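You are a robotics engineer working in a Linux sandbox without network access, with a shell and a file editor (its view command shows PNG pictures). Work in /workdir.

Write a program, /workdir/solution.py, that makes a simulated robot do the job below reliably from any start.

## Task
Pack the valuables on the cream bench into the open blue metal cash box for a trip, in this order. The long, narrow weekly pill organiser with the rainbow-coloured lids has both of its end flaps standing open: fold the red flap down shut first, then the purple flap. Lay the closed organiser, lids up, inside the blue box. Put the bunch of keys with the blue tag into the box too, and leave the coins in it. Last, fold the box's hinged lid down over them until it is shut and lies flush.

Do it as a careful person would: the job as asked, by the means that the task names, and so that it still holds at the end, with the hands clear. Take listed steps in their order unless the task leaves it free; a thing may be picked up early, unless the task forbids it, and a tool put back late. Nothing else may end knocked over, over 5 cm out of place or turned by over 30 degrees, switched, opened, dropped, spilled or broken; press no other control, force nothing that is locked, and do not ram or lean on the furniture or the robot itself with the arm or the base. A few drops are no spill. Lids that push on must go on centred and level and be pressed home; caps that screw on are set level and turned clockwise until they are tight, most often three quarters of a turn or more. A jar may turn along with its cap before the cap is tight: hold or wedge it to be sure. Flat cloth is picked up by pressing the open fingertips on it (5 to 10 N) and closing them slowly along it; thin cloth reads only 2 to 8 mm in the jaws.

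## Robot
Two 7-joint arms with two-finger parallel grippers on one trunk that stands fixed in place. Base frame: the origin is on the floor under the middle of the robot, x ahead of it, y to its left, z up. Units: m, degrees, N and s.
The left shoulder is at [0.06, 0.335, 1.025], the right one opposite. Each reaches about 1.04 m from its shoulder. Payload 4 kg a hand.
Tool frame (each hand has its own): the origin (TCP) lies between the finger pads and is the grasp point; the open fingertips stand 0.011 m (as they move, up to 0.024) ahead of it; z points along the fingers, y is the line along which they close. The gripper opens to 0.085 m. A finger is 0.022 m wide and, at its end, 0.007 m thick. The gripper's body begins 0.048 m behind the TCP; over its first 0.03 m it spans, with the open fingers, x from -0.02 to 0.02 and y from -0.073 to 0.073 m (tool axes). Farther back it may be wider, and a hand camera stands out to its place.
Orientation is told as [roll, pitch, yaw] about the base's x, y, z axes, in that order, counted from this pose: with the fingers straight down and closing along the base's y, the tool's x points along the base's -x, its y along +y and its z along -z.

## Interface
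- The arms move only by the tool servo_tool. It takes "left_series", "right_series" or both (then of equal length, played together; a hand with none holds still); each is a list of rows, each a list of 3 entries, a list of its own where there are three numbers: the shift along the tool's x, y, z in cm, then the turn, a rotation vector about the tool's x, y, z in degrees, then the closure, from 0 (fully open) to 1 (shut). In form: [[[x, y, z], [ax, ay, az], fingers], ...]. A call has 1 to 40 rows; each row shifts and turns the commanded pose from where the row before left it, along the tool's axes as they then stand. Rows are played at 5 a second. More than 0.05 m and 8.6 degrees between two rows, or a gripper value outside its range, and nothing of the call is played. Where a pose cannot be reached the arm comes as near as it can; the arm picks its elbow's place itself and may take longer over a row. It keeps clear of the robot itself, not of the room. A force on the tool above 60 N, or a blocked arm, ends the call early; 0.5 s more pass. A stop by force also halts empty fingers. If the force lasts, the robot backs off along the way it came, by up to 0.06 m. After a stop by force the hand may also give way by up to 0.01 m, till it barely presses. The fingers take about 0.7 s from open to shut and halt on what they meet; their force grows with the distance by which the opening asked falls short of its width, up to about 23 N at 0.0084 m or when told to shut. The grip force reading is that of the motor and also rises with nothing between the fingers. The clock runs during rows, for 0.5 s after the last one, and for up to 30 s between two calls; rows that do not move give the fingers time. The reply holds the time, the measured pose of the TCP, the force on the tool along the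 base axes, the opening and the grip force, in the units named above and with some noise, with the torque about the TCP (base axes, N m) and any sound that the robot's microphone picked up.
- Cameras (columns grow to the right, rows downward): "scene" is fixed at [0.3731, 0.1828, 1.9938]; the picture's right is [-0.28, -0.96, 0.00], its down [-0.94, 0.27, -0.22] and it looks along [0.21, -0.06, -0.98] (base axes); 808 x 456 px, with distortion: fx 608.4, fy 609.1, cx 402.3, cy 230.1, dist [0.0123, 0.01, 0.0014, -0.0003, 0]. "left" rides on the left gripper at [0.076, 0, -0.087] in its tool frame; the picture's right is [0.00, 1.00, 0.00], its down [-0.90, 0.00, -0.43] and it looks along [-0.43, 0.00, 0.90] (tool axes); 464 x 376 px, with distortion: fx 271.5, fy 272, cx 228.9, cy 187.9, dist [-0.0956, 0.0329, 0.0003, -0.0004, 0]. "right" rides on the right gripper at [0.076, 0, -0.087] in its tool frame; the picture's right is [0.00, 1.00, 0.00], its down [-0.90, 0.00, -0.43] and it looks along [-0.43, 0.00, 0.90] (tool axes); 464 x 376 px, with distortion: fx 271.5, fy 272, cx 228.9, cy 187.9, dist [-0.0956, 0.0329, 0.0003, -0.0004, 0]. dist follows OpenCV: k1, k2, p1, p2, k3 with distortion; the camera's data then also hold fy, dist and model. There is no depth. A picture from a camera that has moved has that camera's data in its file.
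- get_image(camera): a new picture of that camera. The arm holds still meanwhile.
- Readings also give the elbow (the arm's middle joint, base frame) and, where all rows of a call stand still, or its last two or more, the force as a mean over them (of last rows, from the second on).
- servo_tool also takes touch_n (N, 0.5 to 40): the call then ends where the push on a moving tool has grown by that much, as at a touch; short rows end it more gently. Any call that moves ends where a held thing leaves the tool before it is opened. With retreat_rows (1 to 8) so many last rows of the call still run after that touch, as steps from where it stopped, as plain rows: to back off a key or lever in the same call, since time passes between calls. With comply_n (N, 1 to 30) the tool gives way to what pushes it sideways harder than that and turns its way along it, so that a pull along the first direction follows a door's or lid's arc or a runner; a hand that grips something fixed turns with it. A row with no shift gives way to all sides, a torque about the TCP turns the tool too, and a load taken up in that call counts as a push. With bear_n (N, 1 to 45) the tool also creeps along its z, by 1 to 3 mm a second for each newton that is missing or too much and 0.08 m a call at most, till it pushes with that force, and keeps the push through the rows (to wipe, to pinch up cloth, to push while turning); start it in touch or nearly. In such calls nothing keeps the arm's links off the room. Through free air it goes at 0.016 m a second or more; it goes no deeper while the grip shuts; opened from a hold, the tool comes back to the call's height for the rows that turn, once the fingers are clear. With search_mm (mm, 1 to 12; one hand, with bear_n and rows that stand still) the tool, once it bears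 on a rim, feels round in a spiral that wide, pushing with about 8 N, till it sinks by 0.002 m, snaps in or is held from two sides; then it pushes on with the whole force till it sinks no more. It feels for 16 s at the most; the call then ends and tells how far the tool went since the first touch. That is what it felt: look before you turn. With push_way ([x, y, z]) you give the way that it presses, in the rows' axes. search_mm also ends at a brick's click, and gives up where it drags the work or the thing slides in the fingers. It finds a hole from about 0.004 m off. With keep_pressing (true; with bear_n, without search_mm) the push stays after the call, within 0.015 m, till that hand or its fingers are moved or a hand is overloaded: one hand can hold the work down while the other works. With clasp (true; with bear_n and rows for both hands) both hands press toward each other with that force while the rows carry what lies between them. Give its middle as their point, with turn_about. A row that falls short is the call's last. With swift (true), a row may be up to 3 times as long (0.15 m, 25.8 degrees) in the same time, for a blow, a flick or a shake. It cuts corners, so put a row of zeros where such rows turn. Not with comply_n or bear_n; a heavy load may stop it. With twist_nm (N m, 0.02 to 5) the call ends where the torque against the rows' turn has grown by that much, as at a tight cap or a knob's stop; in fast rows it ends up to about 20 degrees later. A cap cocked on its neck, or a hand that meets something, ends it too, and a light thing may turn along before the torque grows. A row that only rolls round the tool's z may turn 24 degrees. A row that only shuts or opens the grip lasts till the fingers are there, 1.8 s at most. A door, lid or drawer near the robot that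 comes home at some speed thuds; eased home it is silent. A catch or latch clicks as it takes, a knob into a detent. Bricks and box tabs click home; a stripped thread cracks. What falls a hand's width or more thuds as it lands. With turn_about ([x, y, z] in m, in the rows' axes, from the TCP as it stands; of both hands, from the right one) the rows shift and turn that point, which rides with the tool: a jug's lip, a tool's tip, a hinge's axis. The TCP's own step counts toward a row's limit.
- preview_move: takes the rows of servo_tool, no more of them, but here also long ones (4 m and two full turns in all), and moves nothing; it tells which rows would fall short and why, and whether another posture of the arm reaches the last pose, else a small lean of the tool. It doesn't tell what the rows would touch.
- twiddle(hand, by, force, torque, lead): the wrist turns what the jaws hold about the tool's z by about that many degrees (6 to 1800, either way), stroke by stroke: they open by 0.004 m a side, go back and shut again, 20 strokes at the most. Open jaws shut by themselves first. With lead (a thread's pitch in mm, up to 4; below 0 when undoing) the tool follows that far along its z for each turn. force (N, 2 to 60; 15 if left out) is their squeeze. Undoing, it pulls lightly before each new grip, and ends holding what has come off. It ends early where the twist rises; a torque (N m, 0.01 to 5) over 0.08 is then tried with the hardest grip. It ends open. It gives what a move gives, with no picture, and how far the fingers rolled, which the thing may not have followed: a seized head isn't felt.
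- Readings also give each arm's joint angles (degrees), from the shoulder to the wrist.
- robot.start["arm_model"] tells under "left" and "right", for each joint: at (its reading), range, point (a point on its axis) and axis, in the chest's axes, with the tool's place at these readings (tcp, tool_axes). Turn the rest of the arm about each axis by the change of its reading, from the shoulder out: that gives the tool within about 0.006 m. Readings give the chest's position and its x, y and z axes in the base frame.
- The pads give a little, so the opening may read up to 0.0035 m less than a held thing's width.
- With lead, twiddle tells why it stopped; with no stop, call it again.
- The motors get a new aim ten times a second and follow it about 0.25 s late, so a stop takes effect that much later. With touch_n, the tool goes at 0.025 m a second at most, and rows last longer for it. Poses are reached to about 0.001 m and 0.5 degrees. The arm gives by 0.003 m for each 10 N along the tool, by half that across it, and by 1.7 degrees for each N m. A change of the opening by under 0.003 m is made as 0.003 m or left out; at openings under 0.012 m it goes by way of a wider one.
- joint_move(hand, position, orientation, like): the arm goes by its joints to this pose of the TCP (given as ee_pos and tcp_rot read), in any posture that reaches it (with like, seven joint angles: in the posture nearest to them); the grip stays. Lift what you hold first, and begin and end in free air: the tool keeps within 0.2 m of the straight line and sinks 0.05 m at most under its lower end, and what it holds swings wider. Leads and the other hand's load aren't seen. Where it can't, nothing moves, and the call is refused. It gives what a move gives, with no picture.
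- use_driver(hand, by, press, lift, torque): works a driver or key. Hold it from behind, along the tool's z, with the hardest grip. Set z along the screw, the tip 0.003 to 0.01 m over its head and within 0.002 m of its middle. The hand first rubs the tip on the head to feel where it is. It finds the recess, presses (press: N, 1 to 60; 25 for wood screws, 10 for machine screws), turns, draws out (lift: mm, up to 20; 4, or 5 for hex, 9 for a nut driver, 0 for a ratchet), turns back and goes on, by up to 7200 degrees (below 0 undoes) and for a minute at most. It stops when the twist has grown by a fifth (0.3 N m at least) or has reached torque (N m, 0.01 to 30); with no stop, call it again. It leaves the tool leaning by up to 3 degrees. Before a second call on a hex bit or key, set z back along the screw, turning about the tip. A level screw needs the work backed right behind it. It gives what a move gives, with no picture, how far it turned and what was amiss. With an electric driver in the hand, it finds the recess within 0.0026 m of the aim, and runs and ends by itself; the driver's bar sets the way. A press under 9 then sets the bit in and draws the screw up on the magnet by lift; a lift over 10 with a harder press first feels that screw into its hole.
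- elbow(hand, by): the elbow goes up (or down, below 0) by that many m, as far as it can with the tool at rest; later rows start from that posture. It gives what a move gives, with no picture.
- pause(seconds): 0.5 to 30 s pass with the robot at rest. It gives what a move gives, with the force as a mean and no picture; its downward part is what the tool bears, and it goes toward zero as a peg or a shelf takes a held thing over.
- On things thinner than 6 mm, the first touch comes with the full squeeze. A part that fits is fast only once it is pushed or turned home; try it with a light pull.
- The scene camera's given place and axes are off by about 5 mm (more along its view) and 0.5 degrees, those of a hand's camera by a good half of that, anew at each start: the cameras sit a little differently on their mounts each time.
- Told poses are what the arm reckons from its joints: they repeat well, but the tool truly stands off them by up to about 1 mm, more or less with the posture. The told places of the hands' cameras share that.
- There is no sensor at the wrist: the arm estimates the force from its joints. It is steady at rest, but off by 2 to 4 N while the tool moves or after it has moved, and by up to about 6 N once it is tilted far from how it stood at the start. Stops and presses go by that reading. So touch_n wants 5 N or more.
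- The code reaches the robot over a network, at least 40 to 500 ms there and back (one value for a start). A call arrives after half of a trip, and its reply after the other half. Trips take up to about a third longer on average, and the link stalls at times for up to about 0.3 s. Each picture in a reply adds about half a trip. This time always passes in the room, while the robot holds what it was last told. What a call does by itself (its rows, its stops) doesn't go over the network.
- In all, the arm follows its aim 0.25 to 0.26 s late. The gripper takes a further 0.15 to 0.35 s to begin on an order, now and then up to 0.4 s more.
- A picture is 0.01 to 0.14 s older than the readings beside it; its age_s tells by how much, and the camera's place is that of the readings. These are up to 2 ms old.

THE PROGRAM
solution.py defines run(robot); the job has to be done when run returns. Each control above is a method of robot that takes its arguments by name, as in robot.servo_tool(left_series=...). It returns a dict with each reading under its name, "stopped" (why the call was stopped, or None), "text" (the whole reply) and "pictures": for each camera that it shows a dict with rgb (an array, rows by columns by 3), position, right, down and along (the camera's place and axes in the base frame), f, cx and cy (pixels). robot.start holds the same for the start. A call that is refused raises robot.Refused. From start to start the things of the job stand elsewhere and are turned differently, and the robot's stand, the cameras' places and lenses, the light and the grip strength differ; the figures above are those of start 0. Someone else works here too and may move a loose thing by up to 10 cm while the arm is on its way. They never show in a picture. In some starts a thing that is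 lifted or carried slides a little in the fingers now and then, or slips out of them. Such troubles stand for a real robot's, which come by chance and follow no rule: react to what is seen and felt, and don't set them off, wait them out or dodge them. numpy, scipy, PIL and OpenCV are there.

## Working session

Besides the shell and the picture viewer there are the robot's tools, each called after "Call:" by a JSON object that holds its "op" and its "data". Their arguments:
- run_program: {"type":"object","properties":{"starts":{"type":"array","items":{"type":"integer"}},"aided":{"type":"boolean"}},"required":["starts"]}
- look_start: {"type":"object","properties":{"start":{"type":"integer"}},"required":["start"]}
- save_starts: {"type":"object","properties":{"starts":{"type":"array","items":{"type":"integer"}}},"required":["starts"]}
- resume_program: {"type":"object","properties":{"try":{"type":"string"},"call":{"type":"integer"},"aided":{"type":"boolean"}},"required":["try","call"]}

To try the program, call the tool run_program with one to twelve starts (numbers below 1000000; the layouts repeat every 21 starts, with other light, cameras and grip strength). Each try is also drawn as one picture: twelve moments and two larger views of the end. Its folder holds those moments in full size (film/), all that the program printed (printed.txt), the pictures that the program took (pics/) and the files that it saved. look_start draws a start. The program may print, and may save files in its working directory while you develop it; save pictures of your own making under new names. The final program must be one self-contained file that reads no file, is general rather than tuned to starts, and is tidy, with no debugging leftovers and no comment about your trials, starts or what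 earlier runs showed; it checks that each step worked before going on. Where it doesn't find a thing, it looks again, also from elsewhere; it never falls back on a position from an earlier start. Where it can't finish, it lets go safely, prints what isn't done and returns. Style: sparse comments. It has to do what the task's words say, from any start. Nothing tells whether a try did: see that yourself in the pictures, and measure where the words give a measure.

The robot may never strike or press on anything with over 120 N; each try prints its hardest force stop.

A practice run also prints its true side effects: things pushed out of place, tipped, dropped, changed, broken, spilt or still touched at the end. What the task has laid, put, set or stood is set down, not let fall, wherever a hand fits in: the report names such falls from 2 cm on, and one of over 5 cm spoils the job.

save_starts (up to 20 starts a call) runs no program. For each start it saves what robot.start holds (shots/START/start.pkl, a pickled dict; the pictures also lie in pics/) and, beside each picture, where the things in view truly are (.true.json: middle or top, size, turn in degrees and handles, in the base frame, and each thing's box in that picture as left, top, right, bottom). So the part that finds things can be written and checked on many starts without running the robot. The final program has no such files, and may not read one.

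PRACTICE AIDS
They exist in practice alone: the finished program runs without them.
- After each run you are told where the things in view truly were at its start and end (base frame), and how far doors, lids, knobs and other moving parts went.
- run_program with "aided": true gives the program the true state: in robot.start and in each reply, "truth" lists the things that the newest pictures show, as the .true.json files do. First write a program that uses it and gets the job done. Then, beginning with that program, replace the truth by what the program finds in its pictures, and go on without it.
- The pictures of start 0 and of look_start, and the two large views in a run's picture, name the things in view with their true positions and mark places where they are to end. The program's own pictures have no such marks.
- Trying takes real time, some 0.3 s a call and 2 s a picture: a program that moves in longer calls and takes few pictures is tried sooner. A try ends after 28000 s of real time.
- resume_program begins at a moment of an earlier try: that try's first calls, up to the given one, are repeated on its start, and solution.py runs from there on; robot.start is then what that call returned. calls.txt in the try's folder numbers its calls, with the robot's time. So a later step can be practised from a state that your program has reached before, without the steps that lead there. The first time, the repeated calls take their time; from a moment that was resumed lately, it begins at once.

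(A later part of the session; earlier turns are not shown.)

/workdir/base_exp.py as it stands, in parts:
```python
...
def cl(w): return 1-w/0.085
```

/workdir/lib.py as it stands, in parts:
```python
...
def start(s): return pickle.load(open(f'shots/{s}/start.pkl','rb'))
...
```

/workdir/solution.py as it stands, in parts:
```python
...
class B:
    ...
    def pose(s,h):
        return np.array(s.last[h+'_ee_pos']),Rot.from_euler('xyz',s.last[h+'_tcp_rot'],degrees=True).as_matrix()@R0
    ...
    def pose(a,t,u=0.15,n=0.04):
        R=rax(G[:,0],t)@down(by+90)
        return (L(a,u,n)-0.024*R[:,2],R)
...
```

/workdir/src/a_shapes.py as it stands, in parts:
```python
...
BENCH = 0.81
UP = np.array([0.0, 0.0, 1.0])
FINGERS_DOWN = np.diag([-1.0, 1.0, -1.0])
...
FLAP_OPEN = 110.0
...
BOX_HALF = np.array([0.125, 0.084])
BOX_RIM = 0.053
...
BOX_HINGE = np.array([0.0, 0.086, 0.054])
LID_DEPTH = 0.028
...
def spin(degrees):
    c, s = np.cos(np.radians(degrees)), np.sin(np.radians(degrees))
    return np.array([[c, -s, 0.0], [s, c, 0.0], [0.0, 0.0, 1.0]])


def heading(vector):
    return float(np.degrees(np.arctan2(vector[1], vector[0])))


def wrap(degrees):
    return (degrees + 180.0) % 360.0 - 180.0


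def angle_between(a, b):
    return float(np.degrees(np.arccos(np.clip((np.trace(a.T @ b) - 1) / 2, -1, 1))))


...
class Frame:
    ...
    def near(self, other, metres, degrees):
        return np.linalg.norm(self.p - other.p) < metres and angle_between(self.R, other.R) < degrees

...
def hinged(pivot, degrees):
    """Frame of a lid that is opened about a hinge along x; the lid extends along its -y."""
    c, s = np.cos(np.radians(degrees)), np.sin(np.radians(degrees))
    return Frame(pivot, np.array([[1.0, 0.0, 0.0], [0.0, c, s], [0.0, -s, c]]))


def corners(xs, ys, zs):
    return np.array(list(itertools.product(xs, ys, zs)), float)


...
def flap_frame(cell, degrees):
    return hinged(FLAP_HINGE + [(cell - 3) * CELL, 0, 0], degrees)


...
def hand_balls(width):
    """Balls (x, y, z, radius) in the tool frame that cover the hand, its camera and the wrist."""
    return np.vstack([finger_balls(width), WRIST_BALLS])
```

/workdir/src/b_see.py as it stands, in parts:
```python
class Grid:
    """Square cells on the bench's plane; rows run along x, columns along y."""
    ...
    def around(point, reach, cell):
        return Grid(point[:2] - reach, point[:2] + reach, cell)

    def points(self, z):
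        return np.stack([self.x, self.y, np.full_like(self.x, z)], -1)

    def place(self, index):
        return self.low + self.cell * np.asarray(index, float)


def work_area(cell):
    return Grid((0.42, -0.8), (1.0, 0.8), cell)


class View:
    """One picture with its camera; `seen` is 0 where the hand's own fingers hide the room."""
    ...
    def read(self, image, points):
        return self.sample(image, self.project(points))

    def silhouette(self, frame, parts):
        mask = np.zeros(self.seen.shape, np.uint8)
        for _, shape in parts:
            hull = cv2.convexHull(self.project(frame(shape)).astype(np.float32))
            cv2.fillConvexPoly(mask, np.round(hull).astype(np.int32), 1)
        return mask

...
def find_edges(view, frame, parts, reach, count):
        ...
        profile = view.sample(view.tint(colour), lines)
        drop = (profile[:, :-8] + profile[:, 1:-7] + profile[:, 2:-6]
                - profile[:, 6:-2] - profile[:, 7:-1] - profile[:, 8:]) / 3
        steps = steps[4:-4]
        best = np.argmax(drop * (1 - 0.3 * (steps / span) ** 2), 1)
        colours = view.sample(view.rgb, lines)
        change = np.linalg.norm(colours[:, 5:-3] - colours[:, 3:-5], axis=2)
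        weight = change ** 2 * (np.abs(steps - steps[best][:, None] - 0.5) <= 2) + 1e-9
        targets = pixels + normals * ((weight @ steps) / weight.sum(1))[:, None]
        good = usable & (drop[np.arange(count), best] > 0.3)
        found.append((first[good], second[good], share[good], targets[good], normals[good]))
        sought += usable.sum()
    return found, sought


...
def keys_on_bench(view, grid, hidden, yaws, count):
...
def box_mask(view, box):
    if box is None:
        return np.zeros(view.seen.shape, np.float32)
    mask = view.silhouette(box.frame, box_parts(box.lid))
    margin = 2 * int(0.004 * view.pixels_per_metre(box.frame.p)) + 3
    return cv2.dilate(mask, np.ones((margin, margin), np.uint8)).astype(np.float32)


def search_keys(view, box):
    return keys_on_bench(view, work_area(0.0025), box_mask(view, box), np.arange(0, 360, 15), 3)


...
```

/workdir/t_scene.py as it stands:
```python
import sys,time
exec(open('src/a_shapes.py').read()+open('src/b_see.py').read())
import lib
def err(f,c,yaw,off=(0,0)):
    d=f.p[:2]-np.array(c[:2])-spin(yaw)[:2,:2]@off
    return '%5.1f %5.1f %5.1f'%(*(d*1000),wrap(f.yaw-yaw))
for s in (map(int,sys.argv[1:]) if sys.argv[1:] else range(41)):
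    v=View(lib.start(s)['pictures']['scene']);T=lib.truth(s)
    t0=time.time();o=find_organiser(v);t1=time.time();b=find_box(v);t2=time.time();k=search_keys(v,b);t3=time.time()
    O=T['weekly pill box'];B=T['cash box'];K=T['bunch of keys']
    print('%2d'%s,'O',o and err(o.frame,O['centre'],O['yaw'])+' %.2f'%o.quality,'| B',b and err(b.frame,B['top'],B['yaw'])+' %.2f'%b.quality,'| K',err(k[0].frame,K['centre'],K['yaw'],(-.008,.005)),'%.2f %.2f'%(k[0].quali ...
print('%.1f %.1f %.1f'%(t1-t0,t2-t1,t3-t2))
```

View /workdir/v/a.png

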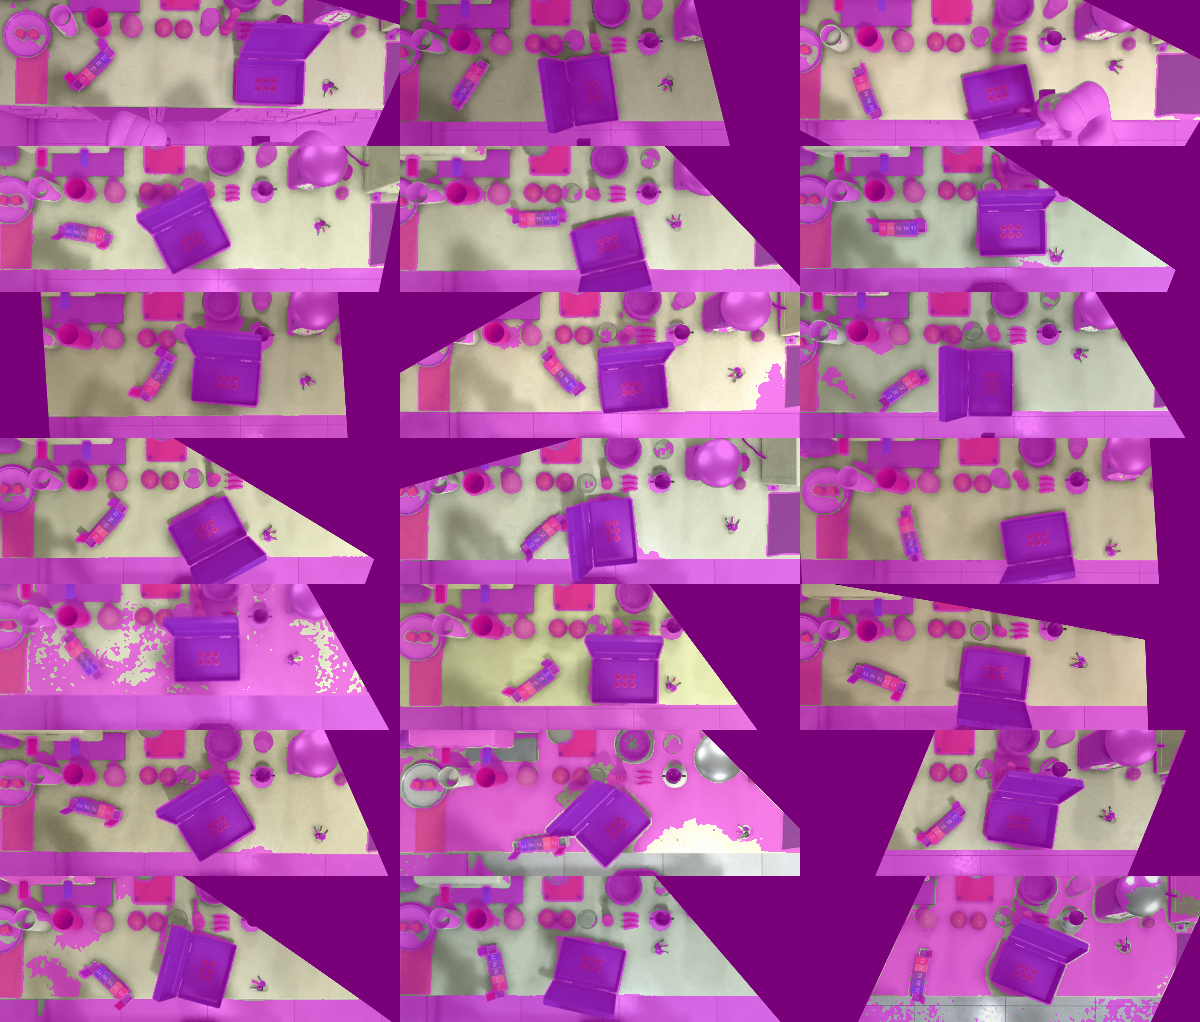

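```bash
cd /workdir; python3 - <<'E'
s=open('src/b_see.py').read()
s=s.replace('''        targets = pixels + normals * ((weight @ steps) / weight.sum(1))[:, None]
''','''        bloom = 0.5 if colour == "blue" else 0.0
        targets = pixels + normals * ((weight @ steps) / weight.sum(1) + bloom)[:, None]
''')
s=s[:s.index("def search_keys")]+'''def search_keys(view, box, clutter):
    grid = Grid((clutter.line - 0.36, -0.8), (clutter.line + 0.05, 0.8), 0.0025)
    guesses = keys_on_bench(view, grid, box_mask(view, box), np.arange(0, 360, 15), 6)
    return [g.frame for g in guesses if g.quality > 0.6 and clutter.distance(g.frame.p) > 0.01]


def find_keys(view, box, near):
    hidden = box_mask(view, box)
    rough = keys_on_bench(view, Grid.around(near, 0.17, 0.002), hidden, np.arange(0, 360, 10), 4)
    fine = [keys_on_bench(view, Grid.around(r.frame.p, 0.065, 0.001), hidden, r.frame.yaw + np.arange(-8, 9, 2), 1)[0]
            for r in rough if r.quality > max(0.6, rough[0].quality - 0.1)]
    return max((f for f in fine if f.quality > 0.7), key=lambda f: f.quality, default=None)


class Clutter:
    """Where other things stand: whatever is strongly coloured, and all behind the line where their row begins."""

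    def __init__(self, view, box, organiser):
        self.grid = grid = work_area(0.005)
        hidden = box_mask(view, box)
        if organiser is not None:
            hidden += view.silhouette(organiser, [(None, corners((-0.12, 0.12), (-0.04, 0.055), (0, 0.075)))])
        coloured = (view.hsv[..., 1] > 0.42) & (view.hsv[..., 2] > 0.15) & (hidden == 0)
        things = view.read(coloured.astype(np.float32), grid.points(BENCH + 0.02)) > 0.5
        things = ndimage.binary_opening(things & (grid.x > box.frame.p[0] - 0.03), np.ones((4, 4)))
        columns = things.any(0) & (np.abs(grid.y[0]) < 0.55)
        fronts = grid.x[np.argmax(things, 0), 0][columns]
        self.line = float(np.percentile(fronts, 20)) if columns.sum() > 10 else box.frame.p[0] + 0.15
        things |= grid.x > self.line
        self.field = grid.cell * (ndimage.distance_transform_edt(~things) - ndimage.distance_transform_edt(things))

    def distance(self, points):
        index = np.round((points[..., :2] - self.grid.low) / self.grid.cell).astype(int)
        index = np.clip(index, 0, np.array(self.field.shape) - 1)
        return self.field[index[..., 0], index[..., 1]]
'''
open('src/b_see.py','w').write(s)
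s=open('t_scene.py').read()
s=s.replace("k=search_keys(v,b)","cl=Clutter(v,b,o.frame);k=search_keys(v,b,cl)")
s=s.replace("err(k[0].frame,K['centre'],K['yaw'],(-.008,.005)),'%.2f %.2f'%(k[0].quality,k[1].quality))","err(k[0],K['centre'],K['yaw'],(-.008,.005)),len(k),[np.round(x.p[:2],2).tolist() for x in k[1:2]],'line %.3f'%cl.line)")
s=s.replace("'O',o and err(o.frame,O['centre'],O['yaw'])+' %.2f'%o.quality,","")
open('t_scene.py','w').write(s)
E
python3 t_scene.py
```

```text
 0 | B  13.3 -19.7  -1.6 0.97 | K  -2.8  -2.7   6.0 1 [] line 0.855
 1 | B  -3.2  -2.0   0.4 1.00 | K  -6.2  -4.8   5.0 1 [] line 0.790
 2 | B  -3.8   2.1   0.2 1.00 | K  -1.6   5.9  -5.0 2 [[0.44, 0.07]] line 0.790
 3 | B   9.8  -1.8   0.9 0.95 | K  11.9   1.0  -6.0 1 [] line 0.855
 4 | B   2.7   0.2  -0.3 0.85 | K  -1.5   4.7   1.0 2 [[0.47, -0.27]] line 0.800
 5 | B  -1.5  -9.6  -0.2 0.99 | K  -2.4 -15.3  -1.0 2 [[0.7, 0.18]] line 0.790
 6 | B -11.0  -0.9  -0.4 1.00 | K -12.4   0.8   0.0 1 [] line 0.790
 7 | B  -6.4  10.9   0.2 0.92 | K  -1.4   9.9  -3.0 2 [[0.63, 0.6]] line 0.790
 8 | B -14.8   6.2  -0.1 0.98 | K  -9.9   2.9  -1.0 1 [] line 0.780
 9 | B   6.0   7.0  -0.3 1.00 | K   6.7   4.8  -2.0 1 [] line 0.805
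10 | B  -5.9   5.0   0.4 1.00 | K  -4.6  -1.8   6.0 3 [[0.44, 0.1]] line 0.790
11 | B  -3.6  -4.1   1.0 1.00 | K   2.6 -11.6   1.0 1 [] line 0.790
12 | B -12.1  -0.2   0.1 1.00 | K -12.9   5.2   2.0 1 [] line 0.780
13 | B  -1.6 -12.5  -0.7 1.00 | K   0.8 -16.5   4.0 1 [] line 0.800
14 | B   2.7 -10.9  -0.1 1.00 | K   6.9  -7.4  -2.0 1 [] line 0.799
15 | B  -5.2  -2.5   0.1 1.00 | K   2.1  -9.7   4.0 2 [[0.62, 0.46]] line 0.790
16 | B   3.4   6.3  -0.2 1.00 | K   2.9   7.1  -3.0 1 [] line 0.800
17 | B  -6.8   3.6   0.6 1.00 | K  -8.9   3.9  -2.0 1 [] line 0.790
18 | B   3.3  -9.8   0.5 1.00 | K   3.5 -12.2  -5.0 1 [] line 0.800
19 | B   5.7  -3.3   0.2 0.96 | K  -2.6  -8.2  -4.0 2 [[0.43, 0.37]] line 0.785
20 | B  -3.6   9.8  -0.4 0.99 | K  -3.9   1.3   9.0 1 [] line 0.795
21 | B  -5.5 -16.6  -0.4 0.90 | K -10.3 -17.7   6.0 1 [] line 0.845
22 | B  -7.5  -7.3  -0.1 1.00 | K -11.2 -12.3   5.0 1 [] line 0.785
23 | B  -2.4  -7.2  -0.2 1.00 | K  -1.6  -6.6  -5.0 1 [] line 0.795
24 | B  -9.0  10.5  -0.0 1.00 | K -13.1   8.5  -6.0 1 [] line 0.840
25 | B -13.0   9.2   0.3 0.99 | K -14.0  12.2   1.0 1 [] line 0.780
26 | B  -4.2  10.0  -0.3 1.00 | K  -4.9   7.2  -1.0 1 [] line 0.790
27 | B  12.9   9.2  -0.3 0.99 | K  15.1   8.3   0.0 1 [] line 0.810
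28 | B  -9.8  -3.6   0.3 0.92 | K  -1.9  -2.6  -3.0 2 [[0.62, 0.58]] line 0.787
29 | B   4.7   3.9  -0.4 1.00 | K   7.6  -2.1  -1.0 1 [] line 0.805
30 | B -11.4   1.9  -0.9 1.00 | K -13.3  -0.2  -2.0 2 [[0.44, 0.52]] line 0.785
31 | B   7.0  -1.6   0.1 0.99 | K   7.9  -9.3   6.0 1 [] line 0.805
32 | B -10.3  -1.5   0.6 0.99 | K  -4.9  -1.6   1.0 2 [[0.44, 0.48]] line 0.785
33 | B  -4.5   0.1   0.0 0.99 | K -10.4  17.7   2.0 2 [[0.46, 0.08]] line 0.790
34 | B   1.6 -13.3   0.1 0.97 | K   5.8 -16.5   4.0 1 [] line 0.795
35 | B   3.5   7.2  -0.4 0.93 | K   5.4  20.1  -2.0 1 [] line 0.800
36 | B  -8.7  -4.5  -0.1 1.00 | K  -3.4  -9.7   4.0 2 [[0.61, 0.45]] line 0.787
37 | B  -0.8 -12.0  -0.5 0.94 | K  -4.6 -10.4  -3.0 2 [[0.45, -0.09]] line 0.795
38 | B  -0.5   6.5   0.1 0.99 | K  -1.4   6.4  -2.0 1 [] line 0.795
39 | B  -4.2  -7.7   0.5 0.97 | K  -4.0 -12.2  -5.0 1 [] line 0.790
40 | B  -2.0   6.9  -0.3 1.00 | K  -2.6  19.3  -4.0 1 [] line 0.790
2.2 1.5 5.6
```

```bash
cd /workdir
cat > src/c_move.py <<'E'


UPPER_ARM, FOREARM, WRIST_TO_TCP = 0.421, 0.314, 0.3095
CAMERA = np.array([0.076, 0.0, -0.087])
CLUTTER_HEIGHT = 0.17
BLOCKED = 100.0


class Trouble(Exception):
    pass


def tool_axes(yaw, lean=(0.0, 0.0)):
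    """Fingers down and turned by `yaw`, then the wrist leant toward `lean` by its length in degrees."""
    return Rotation.from_rotvec(np.radians([-lean[1], lean[0], 0.0])).as_matrix() @ spin(yaw) @ FINGERS_DOWN


def yaw_and_lean(axes):
    back = -axes[:, 2]
    lean = back[:2] / (np.linalg.norm(back[:2]) + 1e-9) * np.degrees(np.arccos(np.clip(back[2], -1, 1)))
    return heading(-(tool_axes(0.0, lean) @ FINGERS_DOWN).T @ axes[:, 0] * [-1, -1, 1]), lean


def leans(sizes, count=8):
    return [np.zeros(2)] + [size * spin(a)[:2, 0] for size in sizes for a in np.arange(count) * 360 / count]


def over(values, limit):
    return np.clip(values - limit, 0, None)


def straight(a, b, step=0.015):
    count = int(np.ceil(np.linalg.norm(b.p - a.p) / step)) + 1
    return [Frame(a.p + t * (b.p - a.p), b.R) for t in np.linspace(0, 1, max(count, 2))]


def block(frame, low, high):
    low, high = np.array(low, float), np.array(high, float)
    return Frame(frame((low + high) / 2), frame.R), (high - low) / 2


def block_gaps(blocks, points):
    gaps = np.full(points.shape[:-1], 1.0)
    for frame, half in blocks:
        outside = np.abs(frame.local(points)) - half
        gaps = np.minimum(gaps, np.linalg.norm(outside.clip(0), axis=-1) + outside.max(-1).clip(None, 0))
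    return gaps


def wall_blocks(box):
    (x, y), t = BOX_HALF, 0.005
    return [block(box.frame, (a, b, 0), (c, d, BOX_RIM))
            for a, b, c, d in ((-x, -y, x, t - y), (-x, y - t, x, y + 0.004), (-x, -y, t - x, y), (x - t, -y, x, y))]


def lid_block(frame, degrees):
    return block(frame @ hinged(BOX_HINGE, degrees), (-BOX_HALF[0], -0.174, 0), (BOX_HALF[0], 0, LID_DEPTH))


def organiser_block(frame):
    return block(frame, (-0.105, -0.028, 0), (0.105, 0.020, 0.026))


def flap_block(frame, cell):
    return block(frame @ flap_frame(cell, FLAP_OPEN), (-0.014, -0.048, -0.002), (0.014, 0, 0.001))


ORGANISER_BALLS = np.array([(x, y, 0.013, 0.013) for x in np.linspace(-0.093, 0.093, 9) for y in (-0.016, 0.008)])
KEY_BALLS = np.array([(x, y, 0.004, 0.005) for x, y in (
    (-0.023, 0), (-0.015, 0.009), (-0.015, -0.009), (0.036, 0), (0.028, 0.025), (0.028, -0.025),
    (0.0, 0.017), (0.0, -0.017), (0.015, 0.0), (0.033, 0.013), (0.033, -0.013))])


def carried(balls, held):
    return np.column_stack([held(balls[:, :3]), balls[:, 3]])


@dataclass
class Room:
    blocks: list
    clutter: Clutter

    def cost(self, places, axes, balls, berth=0.025):
        centres = places[:, None] + np.einsum("nij,kj->nki", axes, balls[:, :3])
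        hard = (block_gaps(self.blocks, centres) - balls[:, 3]).min(1)
        beside = self.clutter.distance(centres) - balls[:, 3]
        above = centres[..., 2] - balls[:, 3] - BENCH
        soft = np.minimum(np.maximum(beside, above - CLUTTER_HEIGHT), beside + 0.10).min(1)
        return (50 * over(berth, hard) + 150 * over(0.008, hard) + 20 * over(0.025, soft)
                + BLOCKED * ((hard < 0.002) | (above.min(1) < -0.006)))


class Hand:
    def __init__(self, robot, side):
        self.robot, self.side = robot, side
        self.outward = 1.0 if side == "left" else -1.0
        self.shoulder = np.array(robot.start["chest position"]) + [0.06, 0.335 * self.outward, 0.0]
        self.note(robot.start)
        self.aim, self.opening = self.pose, min(self.width, 0.085)
        self.clicked = False

    def note(self, reply):
        axes = Rotation.from_euler("xyz", reply[self.side + "_tcp_rot"], degrees=True).as_matrix() @ FINGERS_DOWN
        self.pose = Frame(np.array(reply[self.side + "_ee_pos"], float), axes)
        self.width = reply[self.side + "_gripper_width"]
        self.joints = reply[self.side + "_joint angles"]

    def look(self):
        return View(self.robot.get_image(camera=self.side)["pictures"][self.side], self.pose, self.width)

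    def posture(self, places, axes):
        """Shoulder-to-wrist distance, wrist bend and the last joint's way from its stop, with the elbow up and out."""
        reach = places - WRIST_TO_TCP * axes[:, :, 2] - self.shoulder
        distance = np.linalg.norm(reach, axis=1, keepdims=True)
        along = reach / distance
        side = np.cross(UP, along)
        side /= np.linalg.norm(side, axis=1, keepdims=True)
        foot = np.minimum((distance ** 2 + UPPER_ARM ** 2 - FOREARM ** 2) / (2 * distance), UPPER_ARM)
        bulge = 0.9 * np.cross(along, side) + 0.436 * self.outward * side
        forearm = reach - foot * along - np.sqrt(UPPER_ARM ** 2 - foot ** 2) * bulge
        local = np.einsum("ni,nij->nj", forearm / np.linalg.norm(forearm, axis=1, keepdims=True), axes)
        bend = np.degrees(np.arccos(np.clip(local[:, 2], -1, 1)))
        return distance[:, 0], bend, np.degrees(np.arctan2(-local[:, 1], -local[:, 0])) % 360

    def strain(self, places, axes):
        distance, bend, wind = self.posture(places, axes)
        slack = np.minimum(wind, 360 - wind)
        return (25 * over(distance, 0.70) + 0.05 * over(bend, 105) + 0.04 * over(40, bend) + 0.03 * over(35, slack)
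                + BLOCKED * ((distance > 0.726) | (distance < 0.3) | (bend > 114) | (bend < 18) | (slack < 12)))

    def cost(self, room, frames, balls, berth=0.025):
        places, axes = np.array([f.p for f in frames]), np.array([f.R for f in frames])
        return self.strain(places, axes) + room.cost(places, axes, balls, berth)

    def unwound(self, frame, wind=None):
        """The yaw counted so that turning evenly between two such yaws never crosses the wrist's stop."""
        if wind is None:
            wind = self.posture(frame.p[None], frame.R[None])[2][0]
        return wrap(yaw_and_lean(frame.R)[0] - wind) + wind

    @property
    def yaw(self):
        return self.unwound(self.aim, 180 - self.outward * self.joints[6])

    def within_reach(self, place, yaw, lean):
        """The lean, grown toward the shoulder as far as it takes to reach this place."""
        toward = (self.shoulder - place)[:2] / np.linalg.norm((self.shoulder - place)[:2])
        tries = [lean + extra * toward for extra in range(0, 45, 4)]
        axes = np.array([tool_axes(yaw, t) for t in tries])
        distance, bend, _ = self.posture(np.tile(place, (len(tries), 1)), axes)
        return tries[int(np.argmax((distance < 0.712) & (bend < 108)))]

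    def route(self, room, start, start_yaw, goal, balls):
        """The cheapest way up, across and down, as (cost, frames)."""
        first = (start.p, start_yaw, yaw_and_lean(start.R)[1])
        last = (goal.p, self.unwound(goal), yaw_and_lean(goal.R)[1])
        ends = self.cost(room, [start, goal], balls).max()
        lowest = max(start.p[2], goal.p[2])
        heights = [lowest] + [z for z in BENCH + np.array([0.11, 0.16, 0.21, 0.27, 0.30, 0.33]) if z > lowest + 0.01]
        asides = [np.zeros(3)] + [0.05 * spin(a)[:, 0] for a in (180, 90, -90, 0)]
        best = (np.inf, None)
        for height, aside, early in itertools.product([None] + heights, asides, (0.0, 1.0)):
            stops = [first, last]
            if height is not None:
                up, down = np.append(start.p[:2], height) + aside, np.append(goal.p[:2], height)
                yaw = first[1] + early * (last[1] - first[1])
                stops[1:1] = [(up, first[1], self.within_reach(up, first[1], first[2])),
                              (up, yaw, self.within_reach(up, yaw, first[2])),
                              (down, last[1], self.within_reach(down, last[1], last[2]))]
            elif early or aside.any():
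                continue
            effort = 0.1 * early + 2 * np.linalg.norm(aside) + 2 * ((height or lowest) - lowest)
            if effort >= best[0]:
                continue
            frames = [f for a, b in zip(stops, stops[1:]) for f in self.glide(a, b)]
            costs = self.cost(room, frames, balls)
            total = effort + over(costs.max(), ends) + 0.5 * costs.mean()
            if total < best[0]:
                best = (total, frames)
        return best

    @staticmethod
    def glide(a, b):
        count = int(np.ceil(max(np.linalg.norm(b[0] - a[0]) / 0.03,
                                (abs(b[1] - a[1]) + np.linalg.norm(b[2] - a[2])) / 8) - 1e-6))
        return [Frame(a[0] + t * (b[0] - a[0]), tool_axes(a[1] + t * (b[1] - a[1]), a[2] + t * (b[2] - a[2])))
                for t in np.linspace(0, 1, count + 1)] if count > 0 else [Frame(a[0], tool_axes(a[1], a[2]))]

    def rows(self, frames, step, degrees):
        rows, reached, at = [], [], self.aim
        for goal in frames:
            twist = Rotation.from_matrix(at.R.T @ goal.R).as_rotvec()
            count = max(1, int(np.ceil(max(np.linalg.norm(goal.p - at.p) / step,
                                           np.degrees(np.linalg.norm(twist)) / degrees) - 1e-3)))
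            shift, part = (goal.p - at.p) / count, Rotation.from_rotvec(twist / count).as_matrix()
            for _ in range(count):
                rows.append([(100 * shift @ at.R).tolist(), np.degrees(twist / count).tolist(),
                             float(np.clip(1 - self.opening / 0.085, 0, 1))])
                at = Frame(at.p + shift, at.R @ part)
                reached.append(at)
        return rows, reached

    def follow(self, frames, step=0.04, degrees=8.4, **options):
        """Plays the frames and returns why the arm stopped early, or None."""
        rows, reached = self.rows(frames, step, degrees)
        for i in range(0, len(rows), 40):
            reply = self.robot.servo_tool(**{self.side + "_series": rows[i:i + 40]}, **options)
            self.note(reply)
            self.clicked |= "click" in str(reply.get("heard", ""))
            self.aim = reached[i:i + 40][-1]
            if reply["stopped"] or not (options or self.aim.near(self.pose, 0.006, 2.5)):
                level = angle_between(self.aim.R, self.pose.R) < 1.0
                self.aim = Frame(self.pose.p, self.aim.R if level else self.pose.R)
            if reply["stopped"]:
                return reply["stopped"]
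        return None

    def move(self, frames, step=0.04, degrees=8.4):
        stopped = self.follow(frames, step, degrees)
        if stopped or not frames[-1].near(self.pose, 0.012, 4.0):
            raise Trouble(f"the {self.side} hand did not arrive ({stopped or 'it fell short'})")

    def feel(self, frames, newtons=7.0, step=0.005):
        """Moves gently and tells whether it met something."""
        stopped = self.follow(frames, step, 3.0, touch_n=newtons)
        if stopped and "as much as was asked" not in stopped:
            raise Trouble(f"the {self.side} hand was stopped ({stopped})")
        return stopped is not None

    def travel(self, room, goal, load=None, opening=None):
        width = self.width if opening is None else max(self.width, opening)
        balls = hand_balls(width) if load is None else np.vstack([hand_balls(width), load])
        cost, frames = self.route(room, self.aim, self.yaw, goal, balls)
        if cost >= BLOCKED / 2:
            raise Trouble(f"no free way for the {self.side} hand")
        if opening is not None:
            self.opening = opening
        self.move(frames)

    def jaws(self, opening):
        self.opening = opening
        self.follow([self.aim])
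E
python3 - <<'E'
exec(open('src/a_shapes.py').read()+open('src/b_see.py').read()+open('src/c_move.py').read())
import lib
for yaw,lean in ((30,(0,0)),(120,(20,-10)),(-100,(-30,25))):
    R=tool_axes(yaw,lean); print(yaw_and_lean(R), np.round(-R[:,2],2))
class Rb: start=lib.start(5)
L,Rr=Hand(Rb,'left'),Hand(Rb,'right')
for h,p,yaw,j in ((L,[.613,.238,1.1],37,[104.7,115.3]),(L,[.613,.238,.93],37,[79.4,106]),(L,[.613,.238,.93],217,[69.7,-53]),(Rr,[.59,-.113,1.1],-10,[100.3,150.7]),(Rr,[.59,-.113,1.1],-90,[101.5,75.9]),(Rr,[.602,-.298,.9],-90,[64.9,100.6])):
    d,b,w=h.posture(np.array([p]),tool_axes(yaw)[None]); print(np.round([d[0],b[0],w[0]],2),j[0],180-h.outward*j[1],h.unwound(Frame(np.array(p),tool_axes(yaw))))
print(L.yaw,Rr.yaw)
E
```

```text
(-150.0, array([-0., -0.])) [-0. -0.  1.]
(-60.00000000000002, array([19.99999995, -9.99999997])) [ 0.34 -0.17  0.92]
(80.0, array([-29.99999995,  24.99999996])) [-0.48  0.4   0.78]
[  0.68 100.68  58.1 ] 104.7 64.7 217.0
[ 0.6  73.19 64.51] 79.4 74.0 217.0
[  0.6   73.19 244.51] 69.7 233.0 397.0
[  0.69 102.68 317.2 ] 100.3 330.7 170.0
[  0.69 102.68 237.2 ] 101.5 255.9 90.0
[  0.57  67.17 246.23] 64.9 280.6 90.0
179.99999999999997 180.0
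```

```bash
cd /workdir && ls && cat src/a_shapes.py
```

```text
base_exp.py
g.py
lib.py
pics
runs
shots
solution.py
src
st.py
start0
t_dim.py
t_map.py
t_ov.py
t_scene.py
tab.py
v
"""Packs the pill organiser and the keys into the cash box and shuts the box."""
import itertools
from dataclasses import dataclass, replace

import cv2
import numpy as np
from scipy import ndimage
from scipy.optimize import least_squares
from scipy.spatial.transform import Rotation

BENCH = 0.81
UP = np.array([0.0, 0.0, 1.0])
FINGERS_DOWN = np.diag([-1.0, 1.0, -1.0])

# Organiser frame: origin under its middle, x from the red to the purple end, hinges at +y.
CELL = 0.0297
FLAP_HINGE = np.array([0.0, 0.020, 0.025])
FLAP_OPEN = 110.0
LID_COLOURS = ("red", "orange", "yellow", "green", "teal", "sky", "purple")
ORGANISER_GRIP = 0.048

# Box frame: origin under its middle, x along its long side, hinge at +y.
BOX_HALF = np.array([0.125, 0.084])
BOX_RIM = 0.053
BOX_FLOOR = 0.004
COIN_TOP = 0.006
BOX_HINGE = np.array([0.0, 0.086, 0.054])
LID_DEPTH = 0.028
LID_OPEN = 105.0

# Keys frame: origin under the key heads, x from the ring to the blades.
KEY_HEADS = [(-0.013, 0.011), (0.0, 0.0215), (0.006, 0.019), (0.013, 0.007),
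             (0.013, -0.007), (0.007, -0.018), (0.002, -0.0215), (-0.013, -0.012)]
KEY_PIVOT = np.array([-0.014, 0.0])
KEY_FAN = (-31.0, 0.0, 31.0)

# Hue, its spread and the least saturation.
COLOURS = {"red": (0, 14, 0.3), "orange": (27, 12, 0.35), "yellow": (50, 12, 0.33),
           "green": (122, 30, 0.2), "teal": (175, 20, 0.2), "sky": (209, 14, 0.3),
           "purple": (275, 28, 0.17), "blue": (222, 22, 0.2)}


def turn(axis, degrees):
    axis = np.asarray(axis, float)
    return Rotation.from_rotvec(axis / np.linalg.norm(axis) * np.radians(degrees)).as_matrix()


def spin(degrees):
    c, s = np.cos(np.radians(degrees)), np.sin(np.radians(degrees))
    return np.array([[c, -s, 0.0], [s, c, 0.0], [0.0, 0.0, 1.0]])


def heading(vector):
    return float(np.degrees(np.arctan2(vector[1], vector[0])))


def wrap(degrees):
    return (degrees + 180.0) % 360.0 - 180.0


def angle_between(a, b):
    return float(np.degrees(np.arccos(np.clip((np.trace(a.T @ b) - 1) / 2, -1, 1))))


@dataclass(frozen=True)
class Frame:
    p: np.ndarray
    R: np.ndarray

    @staticmethod
    def flat(x, y, yaw, z=BENCH):
        return Frame(np.array([x, y, z], float), spin(yaw))

    def __call__(self, points):
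        return np.asarray(points, float) @ self.R.T + self.p

    def __matmul__(self, other):
        return Frame(self(other.p), self.R @ other.R)

    def local(self, points):
        return (np.asarray(points, float) - self.p) @ self.R

    def inverse(self):
        return Frame(-self.p @ self.R, self.R.T)

    def shifted(self, by):
        return Frame(self.p + by, self.R)

    def near(self, other, metres, degrees):
        return np.linalg.norm(self.p - other.p) < metres and angle_between(self.R, other.R) < degrees

    @property
    def yaw(self):
        return heading(self.R[:, 0])

    @property
    def tilt(self):
        return float(np.degrees(np.arccos(np.clip(self.R[2, 2], -1, 1))))


def hinged(pivot, degrees):
    """Frame of a lid that is opened about a hinge along x; the lid extends along its -y."""
    c, s = np.cos(np.radians(degrees)), np.sin(np.radians(degrees))
    return Frame(pivot, np.array([[1.0, 0.0, 0.0], [0.0, c, s], [0.0, -s, c]]))


def corners(xs, ys, zs):
    return np.array(list(itertools.product(xs, ys, zs)), float)


def rounded(levels, radius=0.008):
    """Vertices of the box's rounded outline at each (height, inset)."""
    points = []
    for (z, inset), a in itertools.product(levels, np.radians([0, 45, 90])):
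        corner = BOX_HALF - radius + (radius - inset) * np.array([np.cos(a), np.sin(a)])
        points += [(sx * corner[0], sy * corner[1], z) for sx in (-1, 1) for sy in (-1, 1)]
    return np.array(points)


BASE_SHAPE = rounded([(0.0, 0.005), (0.006, 0.0), (BOX_RIM, 0.0)])
LID_SHAPE = rounded([(0.0, 0.0), (LID_DEPTH - 0.010, 0.0), (LID_DEPTH - 0.002, 0.007)]) - [0, BOX_HINGE[1], 0]
FLAP_SHAPE = corners((-0.014, 0.014), (-0.048, 0.0), (-0.002, 0.0005))


def box_parts(lid_angle):
    return [("blue", BASE_SHAPE), ("blue", hinged(BOX_HINGE, lid_angle)(LID_SHAPE))]


def flap_frame(cell, degrees):
    return hinged(FLAP_HINGE + [(cell - 3) * CELL, 0, 0], degrees)


def organiser_parts(cells):
    return [(LID_COLOURS[i], flap_frame(i, 0.0)(FLAP_SHAPE)) for i in cells]


def tip_ahead(width):
    """How far the fingertips stand ahead of the TCP at this opening."""
    return np.sqrt(0.05715 ** 2 - (width / 2 - 0.0055) ** 2) - 0.0326


def finger_balls(width):
    tip, half = tip_ahead(width), width / 2
    balls = []
    for side in (-1, 1):
        for x in (-0.005, 0.005):
            balls.append((x, side * (half + 0.004), tip - 0.005, 0.0055))
            balls += [(x, side * (half + 0.007), tip - back, 0.007) for back in (0.013, 0.023, 0.033)]
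        knuckle = np.array([side * (half + 0.018), tip - 0.054])
        root = np.array([side * (0.050 + 0.06 * width), -0.072 - 0.15 * width])
        balls += [(0.0, *(knuckle + t * (root - knuckle)), 0.016) for t in (0.0, 0.33, 0.67, 1.0)]
        balls.append((0.0, side * (half + 0.006), tip - 0.047, 0.012))
    return np.array(balls + [(0.0, y, -0.07, 0.022) for y in (-0.02, 0.0, 0.02)])


WRIST_BALLS = np.array(
    [(0.0, 0.0, -back, 0.041) for back in (0.11, 0.14, 0.17, 0.20, 0.235, 0.27)]
    + [(0.0, 0.0, -0.31, 0.055), (0.083, 0.0, -0.098, 0.024), (0.055, 0.0, -0.112, 0.014)]
    + [(-0.04, 0.0, -back, 0.02) for back in (0.09, 0.113)]
    + [(0.06, y, -0.147, 0.025) for y in (-0.028, 0.0, 0.028)])


def hand_balls(width):
    """Balls (x, y, z, radius) in the tool frame that cover the hand, its camera and the wrist."""
    return np.vstack([finger_balls(width), WRIST_BALLS])
```

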